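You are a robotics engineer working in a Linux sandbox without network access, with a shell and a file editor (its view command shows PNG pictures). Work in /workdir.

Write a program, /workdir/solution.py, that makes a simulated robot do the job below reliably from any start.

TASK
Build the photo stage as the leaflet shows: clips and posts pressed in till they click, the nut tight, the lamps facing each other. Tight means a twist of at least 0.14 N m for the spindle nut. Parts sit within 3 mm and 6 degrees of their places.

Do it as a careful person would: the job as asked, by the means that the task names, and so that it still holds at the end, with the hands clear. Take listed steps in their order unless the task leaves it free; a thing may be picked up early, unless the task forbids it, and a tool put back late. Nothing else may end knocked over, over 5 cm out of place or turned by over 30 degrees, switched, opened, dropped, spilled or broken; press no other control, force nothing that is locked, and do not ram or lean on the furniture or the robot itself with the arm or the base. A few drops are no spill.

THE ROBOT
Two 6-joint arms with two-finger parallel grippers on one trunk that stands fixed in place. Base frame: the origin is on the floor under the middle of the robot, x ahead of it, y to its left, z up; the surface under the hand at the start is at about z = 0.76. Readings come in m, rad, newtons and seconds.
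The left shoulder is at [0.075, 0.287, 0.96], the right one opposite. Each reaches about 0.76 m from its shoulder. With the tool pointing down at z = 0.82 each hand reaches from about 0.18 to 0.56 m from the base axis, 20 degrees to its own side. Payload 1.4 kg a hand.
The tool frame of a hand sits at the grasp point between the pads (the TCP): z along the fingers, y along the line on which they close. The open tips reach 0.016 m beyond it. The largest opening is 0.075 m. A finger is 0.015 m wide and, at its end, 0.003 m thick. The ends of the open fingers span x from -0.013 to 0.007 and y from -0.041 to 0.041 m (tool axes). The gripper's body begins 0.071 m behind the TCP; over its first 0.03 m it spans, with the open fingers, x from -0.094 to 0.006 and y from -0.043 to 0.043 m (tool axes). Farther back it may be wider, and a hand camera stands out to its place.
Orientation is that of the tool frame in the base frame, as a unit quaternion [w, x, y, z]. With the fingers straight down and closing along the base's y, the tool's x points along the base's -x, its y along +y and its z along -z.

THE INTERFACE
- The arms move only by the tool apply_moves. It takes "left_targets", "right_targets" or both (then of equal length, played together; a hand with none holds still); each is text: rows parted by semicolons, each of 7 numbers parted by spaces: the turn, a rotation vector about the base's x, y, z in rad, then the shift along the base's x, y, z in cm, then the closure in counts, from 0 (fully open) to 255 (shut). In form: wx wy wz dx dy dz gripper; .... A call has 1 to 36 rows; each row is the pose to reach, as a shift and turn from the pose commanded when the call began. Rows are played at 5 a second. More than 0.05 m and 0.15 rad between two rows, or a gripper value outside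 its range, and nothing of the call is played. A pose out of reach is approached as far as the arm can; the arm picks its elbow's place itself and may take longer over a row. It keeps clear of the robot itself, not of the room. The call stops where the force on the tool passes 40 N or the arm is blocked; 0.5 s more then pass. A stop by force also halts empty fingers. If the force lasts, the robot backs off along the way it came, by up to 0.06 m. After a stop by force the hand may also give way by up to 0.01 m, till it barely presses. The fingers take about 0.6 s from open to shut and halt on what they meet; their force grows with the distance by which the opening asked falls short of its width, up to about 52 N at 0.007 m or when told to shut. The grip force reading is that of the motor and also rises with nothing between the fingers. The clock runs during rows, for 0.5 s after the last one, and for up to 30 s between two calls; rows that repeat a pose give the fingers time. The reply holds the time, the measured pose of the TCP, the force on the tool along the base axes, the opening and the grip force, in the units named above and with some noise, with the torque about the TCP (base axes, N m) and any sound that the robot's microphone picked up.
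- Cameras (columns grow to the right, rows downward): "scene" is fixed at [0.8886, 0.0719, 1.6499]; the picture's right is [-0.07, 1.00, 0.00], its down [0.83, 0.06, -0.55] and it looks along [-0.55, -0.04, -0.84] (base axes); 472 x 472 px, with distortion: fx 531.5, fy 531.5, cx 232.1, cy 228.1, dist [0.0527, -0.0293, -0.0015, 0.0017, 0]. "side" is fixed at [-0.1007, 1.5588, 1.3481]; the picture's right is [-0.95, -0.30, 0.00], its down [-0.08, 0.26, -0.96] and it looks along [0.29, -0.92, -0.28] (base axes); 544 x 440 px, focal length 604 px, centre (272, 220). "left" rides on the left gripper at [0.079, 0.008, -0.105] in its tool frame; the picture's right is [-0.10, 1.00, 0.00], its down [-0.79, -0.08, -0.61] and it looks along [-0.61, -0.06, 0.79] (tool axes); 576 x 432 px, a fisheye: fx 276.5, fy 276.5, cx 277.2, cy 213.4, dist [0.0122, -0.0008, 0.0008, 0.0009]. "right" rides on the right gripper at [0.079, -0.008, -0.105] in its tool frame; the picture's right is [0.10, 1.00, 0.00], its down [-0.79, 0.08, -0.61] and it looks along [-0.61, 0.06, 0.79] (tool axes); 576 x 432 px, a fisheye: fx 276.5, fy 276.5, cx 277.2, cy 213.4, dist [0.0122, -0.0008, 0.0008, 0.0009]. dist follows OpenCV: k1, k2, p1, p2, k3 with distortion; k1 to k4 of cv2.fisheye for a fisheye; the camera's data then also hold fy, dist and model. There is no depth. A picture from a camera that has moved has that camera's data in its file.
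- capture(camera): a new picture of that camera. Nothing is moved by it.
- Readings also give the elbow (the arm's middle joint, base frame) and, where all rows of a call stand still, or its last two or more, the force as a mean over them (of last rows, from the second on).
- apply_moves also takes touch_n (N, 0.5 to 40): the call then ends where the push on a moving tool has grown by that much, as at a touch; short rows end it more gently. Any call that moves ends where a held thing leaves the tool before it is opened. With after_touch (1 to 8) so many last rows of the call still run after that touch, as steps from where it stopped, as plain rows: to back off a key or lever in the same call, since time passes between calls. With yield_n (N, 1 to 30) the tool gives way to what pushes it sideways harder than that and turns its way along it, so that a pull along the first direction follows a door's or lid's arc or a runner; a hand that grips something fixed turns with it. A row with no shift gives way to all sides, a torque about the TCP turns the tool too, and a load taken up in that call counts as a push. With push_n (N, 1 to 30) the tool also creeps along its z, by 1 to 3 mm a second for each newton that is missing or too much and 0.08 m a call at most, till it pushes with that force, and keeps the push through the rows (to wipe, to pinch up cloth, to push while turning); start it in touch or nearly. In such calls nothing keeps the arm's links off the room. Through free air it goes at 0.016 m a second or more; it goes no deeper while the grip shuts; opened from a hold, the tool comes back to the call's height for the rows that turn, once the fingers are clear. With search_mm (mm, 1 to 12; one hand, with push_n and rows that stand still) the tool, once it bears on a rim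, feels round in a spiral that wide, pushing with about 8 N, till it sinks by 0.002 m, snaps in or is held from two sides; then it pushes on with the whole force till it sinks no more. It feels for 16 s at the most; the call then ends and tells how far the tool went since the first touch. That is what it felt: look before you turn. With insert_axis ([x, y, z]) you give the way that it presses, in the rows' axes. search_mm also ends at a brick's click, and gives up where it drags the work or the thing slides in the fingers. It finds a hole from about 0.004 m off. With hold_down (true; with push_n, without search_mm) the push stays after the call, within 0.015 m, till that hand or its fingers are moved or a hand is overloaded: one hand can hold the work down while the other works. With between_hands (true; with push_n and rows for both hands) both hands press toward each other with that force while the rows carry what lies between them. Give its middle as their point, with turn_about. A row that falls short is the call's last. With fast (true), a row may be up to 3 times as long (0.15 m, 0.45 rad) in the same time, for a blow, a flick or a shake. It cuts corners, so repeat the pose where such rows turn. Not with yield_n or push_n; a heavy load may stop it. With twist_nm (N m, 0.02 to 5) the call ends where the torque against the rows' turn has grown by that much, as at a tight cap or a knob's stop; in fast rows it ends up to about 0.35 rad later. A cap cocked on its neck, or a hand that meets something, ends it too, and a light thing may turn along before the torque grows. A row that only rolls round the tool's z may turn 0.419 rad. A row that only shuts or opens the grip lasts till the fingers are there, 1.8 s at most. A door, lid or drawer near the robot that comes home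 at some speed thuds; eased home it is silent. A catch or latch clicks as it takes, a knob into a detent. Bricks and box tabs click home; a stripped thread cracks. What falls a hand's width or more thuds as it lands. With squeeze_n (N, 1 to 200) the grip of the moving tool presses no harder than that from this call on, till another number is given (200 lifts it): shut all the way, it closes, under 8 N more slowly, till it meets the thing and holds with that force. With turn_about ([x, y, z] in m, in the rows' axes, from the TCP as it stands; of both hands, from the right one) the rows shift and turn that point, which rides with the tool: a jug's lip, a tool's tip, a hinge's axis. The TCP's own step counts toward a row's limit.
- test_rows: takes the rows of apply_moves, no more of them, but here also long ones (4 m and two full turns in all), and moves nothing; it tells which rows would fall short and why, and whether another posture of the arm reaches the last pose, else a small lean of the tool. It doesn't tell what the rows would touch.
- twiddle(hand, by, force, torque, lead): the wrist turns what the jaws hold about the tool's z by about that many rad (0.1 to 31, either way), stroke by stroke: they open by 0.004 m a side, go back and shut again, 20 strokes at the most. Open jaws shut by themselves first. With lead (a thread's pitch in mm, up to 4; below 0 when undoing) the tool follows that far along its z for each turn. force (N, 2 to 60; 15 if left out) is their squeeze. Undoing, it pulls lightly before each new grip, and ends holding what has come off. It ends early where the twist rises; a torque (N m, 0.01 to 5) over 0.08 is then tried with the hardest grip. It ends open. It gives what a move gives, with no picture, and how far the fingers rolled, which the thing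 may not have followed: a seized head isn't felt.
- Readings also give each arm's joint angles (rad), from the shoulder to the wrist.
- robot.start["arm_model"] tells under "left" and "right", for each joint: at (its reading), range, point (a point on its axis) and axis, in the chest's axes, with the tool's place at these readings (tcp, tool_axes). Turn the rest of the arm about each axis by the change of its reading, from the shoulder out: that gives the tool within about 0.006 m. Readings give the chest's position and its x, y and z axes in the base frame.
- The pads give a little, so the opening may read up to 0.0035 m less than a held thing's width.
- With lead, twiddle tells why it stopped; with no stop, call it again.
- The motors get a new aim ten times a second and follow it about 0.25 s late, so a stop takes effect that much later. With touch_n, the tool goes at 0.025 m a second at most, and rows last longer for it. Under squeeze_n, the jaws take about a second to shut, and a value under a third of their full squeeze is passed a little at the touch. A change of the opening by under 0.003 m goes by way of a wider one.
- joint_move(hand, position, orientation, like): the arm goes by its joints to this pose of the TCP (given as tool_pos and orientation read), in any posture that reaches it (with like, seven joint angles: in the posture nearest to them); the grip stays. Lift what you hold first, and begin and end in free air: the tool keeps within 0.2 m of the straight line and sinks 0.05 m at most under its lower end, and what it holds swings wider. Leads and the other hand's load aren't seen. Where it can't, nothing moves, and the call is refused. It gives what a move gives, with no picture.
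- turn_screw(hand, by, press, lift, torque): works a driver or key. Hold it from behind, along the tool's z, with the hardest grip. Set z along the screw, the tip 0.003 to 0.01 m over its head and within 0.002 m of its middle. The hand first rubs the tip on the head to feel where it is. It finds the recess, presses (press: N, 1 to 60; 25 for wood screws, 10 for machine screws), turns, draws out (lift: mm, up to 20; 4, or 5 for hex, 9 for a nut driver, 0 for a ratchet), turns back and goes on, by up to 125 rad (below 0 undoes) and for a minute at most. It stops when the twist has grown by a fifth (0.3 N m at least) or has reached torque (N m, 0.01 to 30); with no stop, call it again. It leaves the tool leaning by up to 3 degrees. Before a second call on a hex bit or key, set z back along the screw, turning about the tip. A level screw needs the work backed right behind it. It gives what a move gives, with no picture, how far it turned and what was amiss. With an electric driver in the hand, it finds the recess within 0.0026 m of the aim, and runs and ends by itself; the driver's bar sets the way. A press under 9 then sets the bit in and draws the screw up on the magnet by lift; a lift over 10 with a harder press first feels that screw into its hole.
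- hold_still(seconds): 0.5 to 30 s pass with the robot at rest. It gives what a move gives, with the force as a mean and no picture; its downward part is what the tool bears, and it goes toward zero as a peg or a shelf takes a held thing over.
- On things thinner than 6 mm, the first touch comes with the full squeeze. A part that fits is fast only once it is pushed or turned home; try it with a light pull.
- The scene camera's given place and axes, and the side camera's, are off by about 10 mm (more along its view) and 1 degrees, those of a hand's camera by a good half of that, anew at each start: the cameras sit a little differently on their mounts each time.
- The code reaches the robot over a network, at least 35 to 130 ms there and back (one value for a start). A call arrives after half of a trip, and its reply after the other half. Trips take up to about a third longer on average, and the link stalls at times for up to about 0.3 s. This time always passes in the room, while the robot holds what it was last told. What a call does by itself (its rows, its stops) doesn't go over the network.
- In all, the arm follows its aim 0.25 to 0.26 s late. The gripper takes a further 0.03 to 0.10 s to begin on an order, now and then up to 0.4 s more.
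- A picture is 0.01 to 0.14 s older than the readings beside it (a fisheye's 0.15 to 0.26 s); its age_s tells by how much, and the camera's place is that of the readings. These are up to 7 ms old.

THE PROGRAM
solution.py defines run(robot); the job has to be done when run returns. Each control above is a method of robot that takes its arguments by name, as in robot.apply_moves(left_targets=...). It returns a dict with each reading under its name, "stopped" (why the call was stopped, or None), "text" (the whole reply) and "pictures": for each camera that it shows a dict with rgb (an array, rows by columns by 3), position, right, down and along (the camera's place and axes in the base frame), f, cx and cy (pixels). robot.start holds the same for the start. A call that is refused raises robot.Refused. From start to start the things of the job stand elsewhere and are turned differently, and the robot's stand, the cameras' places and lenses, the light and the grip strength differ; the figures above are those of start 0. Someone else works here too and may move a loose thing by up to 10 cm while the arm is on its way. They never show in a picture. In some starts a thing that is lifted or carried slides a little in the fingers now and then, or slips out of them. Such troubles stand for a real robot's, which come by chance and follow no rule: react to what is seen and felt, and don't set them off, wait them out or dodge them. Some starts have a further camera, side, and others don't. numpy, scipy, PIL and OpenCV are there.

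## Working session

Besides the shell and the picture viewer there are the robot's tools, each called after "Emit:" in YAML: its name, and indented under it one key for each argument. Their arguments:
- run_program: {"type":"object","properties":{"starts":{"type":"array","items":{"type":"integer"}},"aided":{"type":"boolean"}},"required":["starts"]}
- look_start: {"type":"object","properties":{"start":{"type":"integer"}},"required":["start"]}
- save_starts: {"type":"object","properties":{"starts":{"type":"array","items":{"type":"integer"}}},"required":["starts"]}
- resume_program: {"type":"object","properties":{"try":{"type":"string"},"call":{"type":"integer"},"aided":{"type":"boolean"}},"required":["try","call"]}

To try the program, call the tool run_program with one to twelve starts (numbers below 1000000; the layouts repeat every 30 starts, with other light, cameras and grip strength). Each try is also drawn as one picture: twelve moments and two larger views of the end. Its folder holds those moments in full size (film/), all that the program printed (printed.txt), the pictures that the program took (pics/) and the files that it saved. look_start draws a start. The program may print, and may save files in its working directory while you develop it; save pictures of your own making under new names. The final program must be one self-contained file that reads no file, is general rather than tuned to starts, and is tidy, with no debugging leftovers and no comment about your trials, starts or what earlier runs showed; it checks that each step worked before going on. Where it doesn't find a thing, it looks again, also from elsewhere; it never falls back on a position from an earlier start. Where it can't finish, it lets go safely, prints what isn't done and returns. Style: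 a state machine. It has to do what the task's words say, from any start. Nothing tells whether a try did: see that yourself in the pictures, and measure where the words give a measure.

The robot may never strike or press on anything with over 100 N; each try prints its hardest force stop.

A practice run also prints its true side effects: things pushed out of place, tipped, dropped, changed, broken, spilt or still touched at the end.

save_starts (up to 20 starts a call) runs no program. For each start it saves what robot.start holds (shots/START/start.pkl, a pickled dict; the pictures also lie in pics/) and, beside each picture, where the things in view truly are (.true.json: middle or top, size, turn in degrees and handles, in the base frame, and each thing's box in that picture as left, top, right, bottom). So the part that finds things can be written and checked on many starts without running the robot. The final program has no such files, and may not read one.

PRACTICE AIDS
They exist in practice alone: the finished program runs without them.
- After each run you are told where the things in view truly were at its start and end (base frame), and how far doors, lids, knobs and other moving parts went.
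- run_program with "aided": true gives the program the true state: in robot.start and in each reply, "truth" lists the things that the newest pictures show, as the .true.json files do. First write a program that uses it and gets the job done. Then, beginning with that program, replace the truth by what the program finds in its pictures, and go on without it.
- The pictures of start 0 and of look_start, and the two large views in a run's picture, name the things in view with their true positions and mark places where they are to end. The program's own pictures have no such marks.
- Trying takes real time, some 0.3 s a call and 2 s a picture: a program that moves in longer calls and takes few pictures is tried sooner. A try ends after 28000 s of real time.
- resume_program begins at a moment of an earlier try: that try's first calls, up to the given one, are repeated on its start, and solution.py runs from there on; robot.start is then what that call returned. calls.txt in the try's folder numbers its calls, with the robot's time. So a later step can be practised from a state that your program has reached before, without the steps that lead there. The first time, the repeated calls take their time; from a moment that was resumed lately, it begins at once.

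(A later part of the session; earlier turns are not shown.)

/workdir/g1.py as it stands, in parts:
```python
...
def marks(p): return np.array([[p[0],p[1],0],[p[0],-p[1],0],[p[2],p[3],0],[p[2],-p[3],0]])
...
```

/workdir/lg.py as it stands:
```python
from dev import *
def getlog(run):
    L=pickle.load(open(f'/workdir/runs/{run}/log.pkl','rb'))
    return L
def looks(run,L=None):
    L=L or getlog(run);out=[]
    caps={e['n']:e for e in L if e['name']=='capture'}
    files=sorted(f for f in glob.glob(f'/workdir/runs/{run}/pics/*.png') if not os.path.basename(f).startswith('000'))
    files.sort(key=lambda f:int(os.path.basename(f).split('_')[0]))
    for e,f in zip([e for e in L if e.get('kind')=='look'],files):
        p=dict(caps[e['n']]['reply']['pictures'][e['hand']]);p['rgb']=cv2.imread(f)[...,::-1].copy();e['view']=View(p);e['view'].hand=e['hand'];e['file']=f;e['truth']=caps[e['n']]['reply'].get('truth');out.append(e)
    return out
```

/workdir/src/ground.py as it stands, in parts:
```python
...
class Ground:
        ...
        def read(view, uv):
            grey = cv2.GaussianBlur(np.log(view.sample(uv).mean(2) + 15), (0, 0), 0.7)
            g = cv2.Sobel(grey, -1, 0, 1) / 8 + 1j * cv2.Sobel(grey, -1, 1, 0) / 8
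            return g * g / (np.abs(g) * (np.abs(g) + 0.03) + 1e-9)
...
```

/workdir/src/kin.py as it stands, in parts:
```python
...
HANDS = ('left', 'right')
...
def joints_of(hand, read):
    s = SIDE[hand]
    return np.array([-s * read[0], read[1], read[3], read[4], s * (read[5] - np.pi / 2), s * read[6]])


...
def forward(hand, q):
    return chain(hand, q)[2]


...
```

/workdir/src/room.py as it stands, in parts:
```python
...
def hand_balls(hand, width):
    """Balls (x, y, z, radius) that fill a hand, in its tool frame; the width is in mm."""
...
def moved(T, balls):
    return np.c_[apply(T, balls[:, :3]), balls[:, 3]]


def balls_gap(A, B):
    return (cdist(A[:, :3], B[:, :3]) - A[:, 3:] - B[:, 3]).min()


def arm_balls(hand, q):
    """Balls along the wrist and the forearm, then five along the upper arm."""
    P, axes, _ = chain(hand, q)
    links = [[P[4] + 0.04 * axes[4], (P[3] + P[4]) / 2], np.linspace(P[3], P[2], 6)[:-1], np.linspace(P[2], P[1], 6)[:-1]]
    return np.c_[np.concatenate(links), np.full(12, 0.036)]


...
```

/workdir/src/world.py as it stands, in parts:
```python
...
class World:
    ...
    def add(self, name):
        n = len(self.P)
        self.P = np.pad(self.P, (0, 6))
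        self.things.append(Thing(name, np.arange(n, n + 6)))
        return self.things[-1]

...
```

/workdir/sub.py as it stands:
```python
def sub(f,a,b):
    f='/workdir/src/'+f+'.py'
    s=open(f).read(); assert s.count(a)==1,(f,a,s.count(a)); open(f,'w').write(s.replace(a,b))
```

```bash
cd /workdir; cat > /tmp/e.py <<'E'
from sub import sub
sub('search',"thing.votes = 0.8 * thing.votes + marks - marks[0]\n        if thing.votes.max() < 1.3:","thing.votes = np.maximum(0.8 * thing.votes + marks - marks[0], -1)\n        if thing.votes.max() < 0.9:")
E
./py /tmp/e.py; cat > aa.py <<'E'
from lg import *
rows=[]
def parts(h,q,w):
    T=forward(h,q); B=moved(T,hand_balls(h,round(w*1000))); A=arm_balls(h,q); r=hand_balls(h,round(w*1000))[:,3]
    return dict(fing=B[r==0],palm=B[np.isclose(r,.011)],body=B[np.isclose(r,.033)],cam=B[np.isclose(r,.01)|np.isclose(r,.022)],wrist=A[:2],fore=A[2:7],upper=A[7:])
for run in sorted(glob.glob('runs/0*_start*')):
    run=run[5:]
    try: L=getlog(run)
    except Exception: continue
    for e in L:
        if e.get('name') not in('apply_moves','joint_move') or 'reply' not in e: continue
        r=e['reply']
        if 'left_joint angles' not in r: continue
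        q={h:joints_of(h,r[h+'_joint angles']) for h in HANDS}
        P={h:parts(h,q[h],r[h+'_width']) for h in HANDS}
        if np.linalg.norm(P['left']['body'][0,:3]-P['right']['body'][0,:3])>.45: continue
        G={(a,b):balls_gap(P['left'][a],P['right'][b]) for a in P['left'] for b in P['right']}
        k=sorted(G,key=G.get)[:4]
        rows.append((G[k[0]],run,e['n'],str(r.get('stopped'))[:60],[(a,b,round(G[a,b]*1000)) for a,b in k]))
seen=set()
for g,run,n,st,k in sorted(rows):
    key=(run,n//12,st[:8])
    if (g<.04 or 'other arm' in st) and key not in seen and len(seen)<45: seen.add(key); print(run,n,st,k)
E
./py aa.py; grep -h STOP runs/011*/trace.txt | cut -d' ' -f3- | cut -c1-150 | sed 's/[0-9.]\+/N/g' | sort | uniq -c | sort -rn | head
```

```text
007_start2 405 None [('fing', 'fing', 13), ('palm', 'fing', 38), ('fing', 'palm', 55), ('body', 'fing', 58)]
007_start2 517 None [('fing', 'fing', 15), ('palm', 'fing', 47), ('fing', 'palm', 55), ('body', 'fing', 63)]
007_start2 465 None [('fing', 'fing', 17), ('palm', 'fing', 56), ('fing', 'palm', 63), ('body', 'fing', 68)]
011_start24 147 None [('fing', 'palm', 18), ('fing', 'fing', 23), ('fing', 'body', 49), ('palm', 'palm', 71)]
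007_start2 222 None [('fing', 'fing', 19), ('palm', 'fing', 44), ('fing', 'palm', 64), ('body', 'fing', 68)]
007_start2 470 None [('fing', 'fing', 20), ('palm', 'fing', 23), ('cam', 'fing', 43), ('body', 'fing', 53)]
007_start2 583 None [('cam', 'cam', 20), ('fing', 'fing', 47), ('palm', 'cam', 90), ('fing', 'cam', 91)]
011_start17 847 None [('palm', 'fing', 21), ('fing', 'fing', 29), ('body', 'fing', 51), ('wrist', 'fing', 63)]
011_start17 737 None [('fing', 'fing', 21), ('palm', 'fing', 29), ('body', 'fing', 64), ('palm', 'palm', 79)]
011_start17 660 None [('fing', 'fing', 21), ('palm', 'fing', 25), ('body', 'fing', 54), ('palm', 'palm', 63)]
007_start7 155 None [('fing', 'fing', 22), ('fing', 'palm', 43), ('palm', 'fing', 68), ('fing', 'body', 77)]
007_start7 156 None [('fing', 'fing', 22), ('fing', 'palm', 43), ('palm', 'fing', 68), ('fing', 'body', 77)]
007_start2 575 None [('fing', 'fing', 22), ('palm', 'fing', 41), ('body', 'fing', 67), ('fing', 'palm', 72)]
011_start17 659 None [('fing', 'fing', 22), ('palm', 'fing', 25), ('body', 'fing', 55), ('palm', 'palm', 62)]
007_start2 231 None [('fing', 'fing', 23), ('palm', 'fing', 60), ('fing', 'palm', 63), ('fing', 'cam', 74)]
011_start24 613 None [('fing', 'palm', 23), ('fing', 'fing', 27), ('fing', 'body', 63), ('palm', 'palm', 67)]
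011_start24 611 None [('fing', 'palm', 24), ('fing', 'fing', 28), ('fing', 'body', 63), ('palm', 'palm', 66)]
011_start24 688 None [('fing', 'palm', 24), ('fing', 'fing', 26), ('fing', 'body', 63), ('palm', 'palm', 68)]
007_start7 450 None [('cam', 'cam', 24), ('fing', 'fing', 44), ('fing', 'cam', 59), ('palm', 'cam', 62)]
011_start24 831 None [('fing', 'palm', 24), ('fing', 'fing', 26), ('fing', 'body', 64), ('palm', 'palm', 70)]
011_start1 803 None [('palm', 'fing', 24), ('fing', 'fing', 35), ('wrist', 'palm', 52), ('body', 'fing', 52)]
011_start24 593 None [('fing', 'palm', 25), ('fing', 'fing', 27), ('fing', 'body', 64), ('palm', 'palm', 66)]
011_start24 730 None [('fing', 'palm', 25), ('fing', 'fing', 26), ('fing', 'body', 64), ('palm', 'palm', 68)]
011_start1 804 None [('palm', 'fing', 25), ('fing', 'fing', 35), ('wrist', 'palm', 52), ('body', 'fing', 52)]
007_start2 348 None [('fing', 'fing', 25), ('fing', 'palm', 33), ('palm', 'fing', 50), ('palm', 'palm', 55)]
011_start24 887 None [('fing', 'fing', 25), ('fing', 'palm', 27), ('fing', 'body', 66), ('palm', 'palm', 68)]
011_start24 791 None [('fing', 'palm', 25), ('fing', 'fing', 26), ('fing', 'body', 65), ('palm', 'palm', 73)]
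011_start17 787 None [('palm', 'fing', 25), ('fing', 'fing', 42), ('body', 'fing', 54), ('wrist', 'fing', 58)]
011_start24 662 None [('fing', 'palm', 25), ('fing', 'fing', 27), ('fing', 'body', 65), ('palm', 'palm', 69)]
011_start24 794 None [('fing', 'palm', 25), ('fing', 'fing', 26), ('fing', 'body', 65), ('palm', 'palm', 72)]
011_start24 732 None [('fing', 'fing', 26), ('fing', 'palm', 26), ('fing', 'body', 64), ('palm', 'palm', 68)]
011_start24 578 None [('fing', 'palm', 26), ('fing', 'fing', 28), ('fing', 'body', 65), ('palm', 'palm', 69)]
009_start21 104 None [('fing', 'palm', 26), ('fing', 'fing', 35), ('palm', 'palm', 50), ('fing', 'body', 55)]
011_start17 480 None [('fing', 'fing', 26), ('fing', 'palm', 45), ('palm', 'fing', 63), ('palm', 'palm', 65)]
007_start2 157 None [('cam', 'fing', 26), ('cam', 'palm', 101), ('cam', 'body', 115), ('fore', 'fing', 120)]
011_start24 874 None [('fing', 'fing', 27), ('fing', 'palm', 28), ('fing', 'body', 67), ('palm', 'palm', 73)]
011_start24 705 None [('fing', 'palm', 27), ('fing', 'fing', 28), ('fing', 'body', 66), ('palm', 'palm', 68)]
011_start24 659 None [('fing', 'palm', 27), ('fing', 'fing', 29), ('fing', 'body', 66), ('palm', 'palm', 66)]
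011_start22 826 None [('fing', 'fing', 27), ('fing', 'palm', 28), ('fing', 'wrist', 58), ('fing', 'body', 61)]
011_start24 808 None [('fing', 'palm', 27), ('fing', 'fing', 29), ('fing', 'body', 67), ('palm', 'palm', 72)]
011_start24 522 None [('fing', 'palm', 27), ('fing', 'fing', 30), ('fing', 'body', 65), ('palm', 'palm', 69)]
011_start24 575 None [('fing', 'palm', 27), ('fing', 'fing', 31), ('fing', 'body', 66), ('palm', 'palm', 68)]
011_start24 776 None [('fing', 'palm', 27), ('fing', 'fing', 27), ('fing', 'body', 67), ('palm', 'palm', 74)]
007_start2 417 None [('fing', 'fing', 27), ('palm', 'fing', 36), ('body', 'fing', 62), ('fing', 'palm', 65)]
011_start25 300 None [('cam', 'fing', 27), ('palm', 'fing', 54), ('fing', 'fing', 58), ('body', 'fing', 80)]
     83 STOP None ['right hand out of reach, approached as far as the arm can']
      1 STOP stopped in row N (right hand): the held thing left the tool; the commanded pose is now the measured one []
```

```bash
cd /workdir; cat > /tmp/a.py <<'E'
from lg import *
exec(open('aa.py').read().split('for run in')[0])
for run in ('011_start18','011_start25','011_start17'):
    L=getlog(run); c=0
    for e in L:
        if e.get('name')=='apply_moves' and any('reach' in k for k in e['reply']):
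            r=e['reply']; q={h:joints_of(h,r[h+'_joint angles']) for h in HANDS}
            P={h:parts(h,q[h],r[h+'_width']) for h in HANDS}
            G={(a,b):balls_gap(P['left'][a],P['right'][b]) for a in P['left'] for b in P['right']}
            k=sorted(G,key=G.get)[:5]; c+=1
            if c<4 or c%30==0: print(run,e['n'],[(k,v) for k,v in r.items() if 'reach' in k],q['left'],q['right'],[(a,b,round(G[a,b]*1000)) for a,b in k])
E
./py /tmp/a.py; grep -B3 -A3 STOP runs/011_start25/trace.txt | cut -c1-170 | head -40
```

```text
011_start18 251 [('right hand out of reach, approached as far as the arm can', 'row 5 (row 5: the arm would meet the other arm; short by 0.006 m and 0.052 rad)')] [-0.466   0.899   1.079   1.155   0.0432  1.836 ] [ 1.175   0.581   1.768   0.113  -0.6512 -0.199 ] [('upper', 'wrist', 47), ('fore', 'wrist', 58), ('palm', 'fing', 79), ('fing', 'fing', 85), ('upper', 'body', 87)]
011_start18 254 [('right hand out of reach, approached as far as the arm can', 'row 2 (row 2: the arm would meet the other arm; short by 0.009 m and 0.0 rad)')] [-0.468   0.899   1.079   1.154   0.0402  1.836 ] [ 1.173   0.581   1.766   0.127  -0.6492 -0.195 ] [('upper', 'wrist', 47), ('fore', 'wrist', 58), ('palm', 'fing', 78), ('fing', 'fing', 85), ('upper', 'body', 88)]
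011_start18 257 [('right hand out of reach, approached as far as the arm can', 'row 3 (row 3: the arm would meet the other arm; short by 0.014 m and 0.0 rad)')] [-0.468   0.899   1.079   1.154   0.0402  1.836 ] [ 1.173   0.506   1.766   0.194  -0.6492 -0.194 ] [('upper', 'wrist', 39), ('fore', 'wrist', 44), ('fore', 'palm', 68), ('palm', 'fing', 73), ('upper', 'body', 78)]
011_start18 339 [('right hand out of reach, approached as far as the arm can', 'row 1 (row 1: the arm would meet the other arm; short by 0.022 m and 0.035 rad)')] [-0.468   0.878   0.942   1.309   0.0422  1.834 ] [ 1.169   0.419   1.77    0.293  -0.6472 -0.19  ] [('upper', 'wrist', 41), ('fore', 'wrist', 44), ('fore', 'palm', 69), ('upper', 'palm', 78), ('palm', 'fing', 79)]
011_start18 429 [('right hand out of reach, approached as far as the arm can', 'row 1 (row 1: the arm would meet the other arm; short by 0.022 m and 0.035 rad)')] [-0.466   0.88    0.955   1.309   0.0422  1.834 ] [ 1.171   0.419   1.768   0.295  -0.6472 -0.19  ] [('upper', 'wrist', 41), ('fore', 'wrist', 44), ('fore', 'palm', 67), ('upper', 'palm', 77), ('palm', 'fing', 77)]
011_start25 116 [('right hand out of reach, approached as far as the arm can', 'row 9 (row 9: the arm would meet the other arm; short by 0.006 m and 0.0 rad)')] [ 0.017   0.768   1.351   0.995  -0.5398 -1.55  ] [ 1.162   0.796   1.203   0.12   -0.5762 -0.307 ] [('fore', 'palm', 37), ('fore', 'fing', 46), ('upper', 'wrist', 47), ('palm', 'fing', 48), ('fore', 'wrist', 50)]
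011_start25 119 [('right hand out of reach, approached as far as the arm can', 'row 1 (row 1: the arm would meet the other arm; short by 0.014 m and 0.017 rad)')] [ 0.019   0.766   1.353   0.995  -0.5398 -1.55  ] [ 1.161   0.794   1.201   0.127  -0.5762 -0.305 ] [('fore', 'palm', 37), ('fore', 'fing', 46), ('upper', 'wrist', 48), ('palm', 'fing', 48), ('fore', 'wrist', 50)]
011_start25 186 [('right hand out of reach, approached as far as the arm can', 'row 10 (row 10: the arm would meet the other arm; short by 0.004 m and 0.035 rad)')] [-0.239   0.757   1.236   0.993  -0.4838 -1.269 ] [ 1.21    0.67    1.477   0.335  -0.4412  0.089 ] [('upper', 'wrist', 43), ('fore', 'wrist', 65), ('upper', 'body', 78), ('upper', 'palm', 87), ('upper', 'fing', 95)]
011_start17 173 [('right hand out of reach, approached as far as the arm can', 'row 3 (row 3: the arm would meet the other arm; short by 0.023 m and 0.035 rad)')] [-0.55    0.752   1.265   1.033  -0.0348 -1.559 ] [ 1.093   0.093   1.826   0.569  -0.6182 -0.176 ] [('fore', 'palm', 41), ('fore', 'fing', 51), ('fore', 'wrist', 72), ('fore', 'body', 77), ('palm', 'fing', 82)]
113 332       match base  q 0.83 n 337 s 0.63 [-0.2  0.  -0.1] [ 0.1 -0.6 -0.2]
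113 332       match base loose q 0.83 n 335 s 0.64 [-0.1  0.  -0.2] [ 0.1 -0.6 -0.2]
113 332   [111] sight (left clip,(left)) -> None | off deg [-2.5 -1.6 -0.6] mm [ 2.8 -3.  33.1]
116 352 STOP None ['right hand out of reach, approached as far as the arm can']
119 357 STOP None ['right hand out of reach, approached as far as the arm can']
122 362   [114] watch (right,left clip) -> True 
125 370   [122] aim_at (left clip,(0,0),0.001) -> 0.0003335 | off deg [-0.5 -1.6  0.2] mm [ 5.3 -0.2 24.3]
127 371     look left pic 27
--
185 543 == planning left post wall 2153 cpu 222
185 543 [185] plan ([0.3944 0.2991 0.775 ],left post,None) -> Plan(Opt(left 0.02 w14 z[-0.0586 -0.1662 -0.9844] at [0.488  0.0283 0.7678]), seat, Opt(left 0.02 w14 z[ 0.0
185 543 == taking left post wall 2159 cpu 227
186 575 STOP None ['right hand out of reach, approached as far as the arm can']
189 581 STOP None ['right hand out of reach, approached as far as the arm can']
193 595   [185] park (right) -> None 
197 609   look left pic 33
197 609     match post  q 0.85 n 56 s 0.56 [-0.3  0.4 -0. ] [-0.2 -1.8 -0.9]
```

```bash
cd /workdir; awk '/== planning backdrop/{f=1} f' runs/011_start25/trace.txt | cut -c1-190 | grep -v 'match base' | head -90; cat runs/011_start25/printed.txt | tail -5
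```

```text
440 1320 == planning backdrop wall 3711 cpu 276
440 1320 [440] plan ([0.5036 0.1997 0.7939],backdrop,None) -> Plan(Opt(left 0.10 w3 z[ 0.4322  0.0278 -0.9014] at [0.433  0.494  0.7668]), seat, Opt(left 0.26 w3 z[-0.0007 -0.4386 -0.8987] a
440 1320 == taking backdrop wall 3712 cpu 276
443 1331   look left pic 62
443 1331     match backdrop  q 0.94 n 176 s 0.98 [ 0.3 -0.4 -0.1] [-0.5 -1.4 -1.3]
443 1331     match backdrop loose q 0.94 n 174 s 1.00 [ 0.6 -1.5  0. ] [-1.1 -0.9 -1.5]
446 1341   [444] reach (left,[0.4313 0.4888 0.8727]) -> 0.000238 | off deg [ 1.9 -1.5 89.9] mm [-71.2 293.  -27.8] strain [0. 0. 0. 0. 0. 0.]
448 1347   [446] close_on (backdrop,left,Grasp) -> True width 2.0 of 3.0
448 1347 [440] grip (backdrop,Opt(left 0.10 w3 z[ 0.4322  0.0278 -0.9014] at [0.433  0.494  0.7668])) -> True 
449 1350 == planning backdrop wall 3774 cpu 277
449 1350 [449] plan ([0.5038 0.1998 0.7939],backdrop,Grasp) -> Plan(Opt(left 0.00 w3 z[ 0.4256  0.0294 -0.9044] at [0.4322 0.4929 0.8108]), seat, Opt(left 0.23 w3 z[-0.0009 -0.4375 -0.8992] 
449 1350 == seating backdrop wall 3774 cpu 277
453 1360     look left pic 63
453 1360       match backdrop  q 0.89 n 146 s 1.29 [-0.7  0.1  0.2] [-0.2 -3.1 -0.7]
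453 1360       match backdrop loose q 0.91 n 148 s 1.30 [-0.1 -0.   0.1] [-0.1 -2.2 -2.1]
453 1360       match clip  q 0.00 n 0 s 0.00 [0. 0. 0.] [0. 0. 0.]
453 1360       match clip  q 0.93 n 27 s 1.44 [ 0.1 -0.   0.2] [-0.2 -0.2  0.3]
453 1360   [451] sight (backdrop,(left)) -> None | off deg [-1.2 -1.5  0.2] mm [ 3.  -5.3 39.5]
455 1370   [454] watch (right,backdrop) -> True 
456 1371   [455] aim_at (backdrop,(0,0),0.001) -> 0.001016 | off deg [-0.1 -1.7  0.1] mm [ 3.8 -0.  31.3]
458 1373     look left pic 64
458 1373       match backdrop  q 0.88 n 143 s 1.27 [-0.2 -0.1  0.1] [ 0.2 -0.8 -0.1]
458 1373       match backdrop loose q 0.88 n 144 s 1.26 [-0.3 -0.1  0.1] [ 0.2 -1.  -0.3]
458 1373       match clip  q 1.00 n 17 s 1.43 [ 0.1 -0.2  0.1] [-0.1 -0.2  0.7]
458 1373       match clip  q 0.93 n 27 s 1.41 [ 0.1 -0.1 -0.3] [ 0.  -0.1  0.1]
460 1377     look right pic 65
460 1377       match backdrop  q 0.95 n 245 s 1.28 [ 1.1 -0.1 -0. ] [ 2.1  4.6 -1.3]
460 1377       match backdrop loose q 0.95 n 244 s 1.28 [ 1.  -0.1  0. ] [ 2.2  4.9 -1.4]
460 1377       match clip  q 0.84 n 63 s 1.03 [ 0.  -0.1 -0.3] [0.1 0.1 0.4]
460 1377       match clip  q 0.90 n 85 s 1.00 [ 0.2 -0.1  0.2] [ 0.1 -0.1  0.2]
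460 1377   [456] sight (backdrop,(left,right)) -> None | off deg [ 1.  -1.9  0.1] mm [ 4.3  3.5 31.5]
469 1400   [460] aim_at (backdrop,(0,0),0.0004) -> 0.0004748 | off deg [ 0.2 -2.1 -0.1] mm [ 5.2 -0.2 33.2]
470 1404   [469] dip (left,0.02103,[0.0451 0.0004 0.097 ]) -> True | off deg [0.5 0.3 0. ] mm [-0.7  1.3 14.4] strain [0. 0. 0. 0. 0. 0.]
471 1408     [470] push (left,[0.0451 0.0004 0.097 ],2,0.003,1.5,12) -> True | off deg [ 1.2  0.4 -0.1] mm [-0.8  4.1  7. ] strain [0. 0. 0. 0. 0. 0.]
471 1408   [470] enter (backdrop) -> True | off deg [ 1.2  0.4 -0.1] mm [-0.8  4.1  7. ]
472 1410     [471] push (left,[0.0451 0.0004 0.097 ],2,0.008958,0,6) -> True | off deg [1.1 0.3 0. ] mm [-0.6  4.3  0.7] strain [ 0.    0.    0.85 -0.01  0.    0.  ]
473 1413     [472] push (left,[0.0451 0.0004 0.097 ],2,0.002739,0,6) -> True | off deg [ 1.   0.3 -0.1] mm [-0.4  3.3  0.5] strain [ 0.    0.    0.95 -0.02  0.    0.  ]
473 1413   [471] slide_home (backdrop) -> True | off deg [ 1.   0.3 -0.1] mm [-0.4  3.3  0.5]
473 1413 [449] insert (backdrop) -> None | off deg [ 1.   0.3 -0.1] mm [-0.4  3.3  0.5]
476 1420 == verifying backdrop wall 3910 cpu 281
478 1422   look left pic 66
478 1422     match clip  q 0.00 n 0 s 0.00 [0. 0. 0.] [0. 0. 0.]
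478 1422     match clip  q 0.89 n 26 s 1.37 [-0.  -0.3 -0.5] [ 0.  -0.1  0.2]
478 1422     match backdrop  q 0.76 n 143 s 0.98 [-0.1 -0.1 -0.1] [-0.   0.  -2.2]
478 1422     match backdrop loose q 0.75 n 142 s 0.97 [-1.6 -0.1  0. ] [-0.1  0.  -3. ]
478 1422 [476] examine (backdrop,map) -> True 
478 1422 [478] fault (backdrop) -> None 
478 1422 [478] fault (backdrop) -> None 
478 1422 == finishing backdrop wall 3922 cpu 282
478 1422 == choosing backdrop wall 3922 cpu 282
478 1422 == leaving None wall 3922 cpu 282
479 1431 [478] park (left) -> None 
480 1438 [479] park (right) -> None 
SKIPPED bearing ring
SKIPPED platter
SKIPPED spindle nut
SKIPPED plinth
left clip 402; right clip 543; left post 694; right post 806; left lamp 932; right lamp 1072; orange filter 1196; blue filter 1320; backdrop 1422; undone ['bearing ring', 'platter', 'spindle nut', 'plinth'] calls 480 t 1438 wall 3937
```

```bash
cd /workdir; for r in 18 22 1 17; do echo == $r; awk '/== seating spindle/{f=1} /== tightening/{f=0} /SKIP|== skipping/{f=0} f' runs/011_start$r/trace.txt | cut -c1-190 | grep -E 'dip|push|start_thread|match nut  |TROUBLE' | head -12; done;  grep -E 'stroke' runs/011_start22/trace.txt | cut -c1-30,90-200
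```

```text
== 18
232 694       match nut  q 0.89 n 78 s 1.20 [-0.7  0.2 -0. ] [ 0.9  1.7 -0.9]
240 721       match nut  q 0.91 n 77 s 1.25 [-0.8  0.  -0. ] [ 0.2  1.  -1.9]
242 724       match nut  q 0.71 n 17 s 1.09 [-0.9 -0.3 -0. ] [-0.5 -0.7  2.4]
248 742   [247] dip (left,0.01832,[-0.0008 -0.0003  0.0192]) -> True | off deg [ 0.1 -0.1 -0. ] mm [0.9 2.  5.2] strain [0. 0. 0. 0. 0. 0.]
249 745     [248] push (left,[-0.0008 -0.0003  0.0192],3,0.002,1.2,9) -> True | off deg [ 0.1 -0.2 -0. ] mm [1.5 1.7 5.3] strain [0.   0.7  0.81 0.   0.   0.  ]
268 780   [248] start_thread (spindle nut) RAISED Trouble('the right hand was stopped on its way')
268 780 TROUBLE the right hand was stopped on its way
287 814 TROUBLE the right hand was stopped on its way
305 844 TROUBLE the right hand was stopped on its way
323 873 TROUBLE the right hand was stopped on its way
341 904 TROUBLE the right hand was stopped on its way
359 934 TROUBLE the right hand was stopped on its way
== 22
185 520       match nut  q 0.93 n 87 s 1.18 [-0.5  0.1  0. ] [ 3.5 -0.4 -3. ]
194 545       match nut  q 0.92 n 85 s 1.12 [ 0.4 -0.4  0. ] [ 2.2 -0.1 -1.7]
196 550       match nut  q 0.86 n 30 s 1.29 [-0.5 -0.3  0. ] [-2.7  0.3  0.2]
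202 566   [201] dip (left,0.01736,[ 0.0049 -0.0002  0.019 ]) -> True | off deg [-0.4 -0.5  0. ] mm [-0.9 -0.3  7. ] strain [0. 0. 0. 0. 0. 0.]
203 570     [202] push (left,[ 0.0049 -0.0002  0.019 ],3,0.002,1.2,9) -> True | off deg [-0.2 -0.6  0. ] mm [-0.1  0.1  6.8] strain [0.   0.89 1.04 0.   0.   0.  ]
208 590     [207] dip (left,-0.009,[ 0.0049 -0.0002  0.019 ]) -> True | off deg [-0.6 -0.3  0. ] mm [-0.1  0.1  8.1] strain [ 0.   -0.62  0.    0.    0.    0.  ]
208 590   [202] start_thread (spindle nut) -> True | off deg [-0.6 -0.3  0. ] mm [-0.1  0.1  8.1]
== 1
181 603       match nut  q 0.49 n 53 s 0.95 [ 2.4  0.8 -0. ] [ 1.1 -1.8 -3.3]
190 629       match nut  q 0.70 n 73 s 1.09 [ 0.8 -0.7  0.1] [-0.2  0.4  0.3]
192 633       match nut  q 0.68 n 20 s 1.04 [ 0.1 -0.4  0.1] [-2.8  3.8  4.3]
197 648   [196] dip (left,0.01797,[0.0012 0.0003 0.0172]) -> True | off deg [-0.3  0.4  0. ] mm [-0.9  0.5  7.7] strain [0.   0.08 0.   0.   0.   0.  ]
198 651     [197] push (left,[0.0012 0.0003 0.0172],3,0.002,1.2,9) -> True | off deg [-0.6  0.4  0. ] mm [-0.3 -0.2  7.5] strain [ 0.    0.91  0.68 -0.02  0.    0.  ]
203 671     [202] dip (left,-0.009,[0.0012 0.0003 0.0172]) -> True | off deg [-0.9  0.6  0. ] mm [-2.7 -0.7  9.7] strain [ 0.   -0.84  0.    0.    0.    0.01]
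203 671   [197] start_thread (spindle nut) -> True | off deg [-0.9  0.6  0. ] mm [-2.7 -0.7  9.7]
== 17
211 685       match nut  q 0.91 n 75 s 1.36 [ 0.7 -0.1  0. ] [ 2.7 -2.8 -1.7]
218 705       match nut  q 0.89 n 75 s 1.30 [-0.3  0.3 -0. ] [ 0.6 -0.9 -1.3]
220 708       match nut  q 1.00 n 12 s 1.28 [-0.1 -0.5  0.1] [-1.5  1.4  2.2]
226 725   [225] dip (left,0.01575,[-0.0025 -0.0002  0.0187]) -> True | off deg [-0.3  0.5  0. ] mm [-0.7 -0.5  5.6] strain [0. 0. 0. 0. 0. 0.]
227 728     [226] push (left,[-0.0025 -0.0002  0.0187],3,0.002,1.2,9) -> True | off deg [-0.3  0.2 -0. ] mm [ 1.4 -0.9  5.7] strain [ 0.    0.    1.26 -0.1   0.    0.  ]
232 746     [231] dip (left,-0.009,[-0.0025 -0.0002  0.0187]) -> True | off deg [-0.2  0.6  0. ] mm [-0.8 -0.   7.1] strain [ 0.   -0.79  0.    0.    0.    0.01]
232 746   [226] start_thread (spindle nut) -> True | off deg [-0.2  0.6  0. ] mm [-0.8 -0.   7.1]
211 597   [211] best_stroke (s  1.2  ... -2.05 -2.1  -2.15]) 
234 660   [220] stroke (left,[5  1.2  ... -2.05 -2.1  -2.15]) -> (3.45,0.008376) 
246 699   [235] stroke (left,[5  1.2  ... -2.05 -2.1  -2.15]) -> (3.45,0.0114) 
258 737   [247] stroke (left,[5  1.2  ... -2.05 -2.1  -2.15]) -> (3.45,0.009351) 
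270 776   [259] stroke (left,[5  1.2  ... -2.05 -2.1  -2.15]) -> (3.45,0.004498) 
287 823   [276] stroke (left,[5  1.2  ... -2.05 -2.1  -2.15]) -> (3.45,0.008905) 
300 863   [288] stroke (left,[5  1.2  ... -2.05 -2.1  -2.15]) -> (3.45,0.005268) 
314 905   [301] stroke (left,[5  1.2  ... -2.05 -2.1  -2.15]) -> (3.45,0.008057) 
331 953   [315] stroke (left,[5  1.2  ... -2.05 -2.1  -2.15]) -> (3.45,0.01123) 
365 1033   [335] stroke (left,25  1.2  ... -2.05 -2.1  -2.15]) -> (3.45,0.004665) 
397 1109   [366] stroke (left,25  1.2  ... -2.05 -2.1  -2.15]) -> (3.45,0.007581) 
420 1164   [399] stroke (left,25  1.2  ... -2.05 -2.1  -2.15]) -> (1.5,0.03681) 
429 1187   [423] stroke (left,25  1.2  ... -2.05 -2.1  -2.15]) -> (0.15,0.04546) 
```

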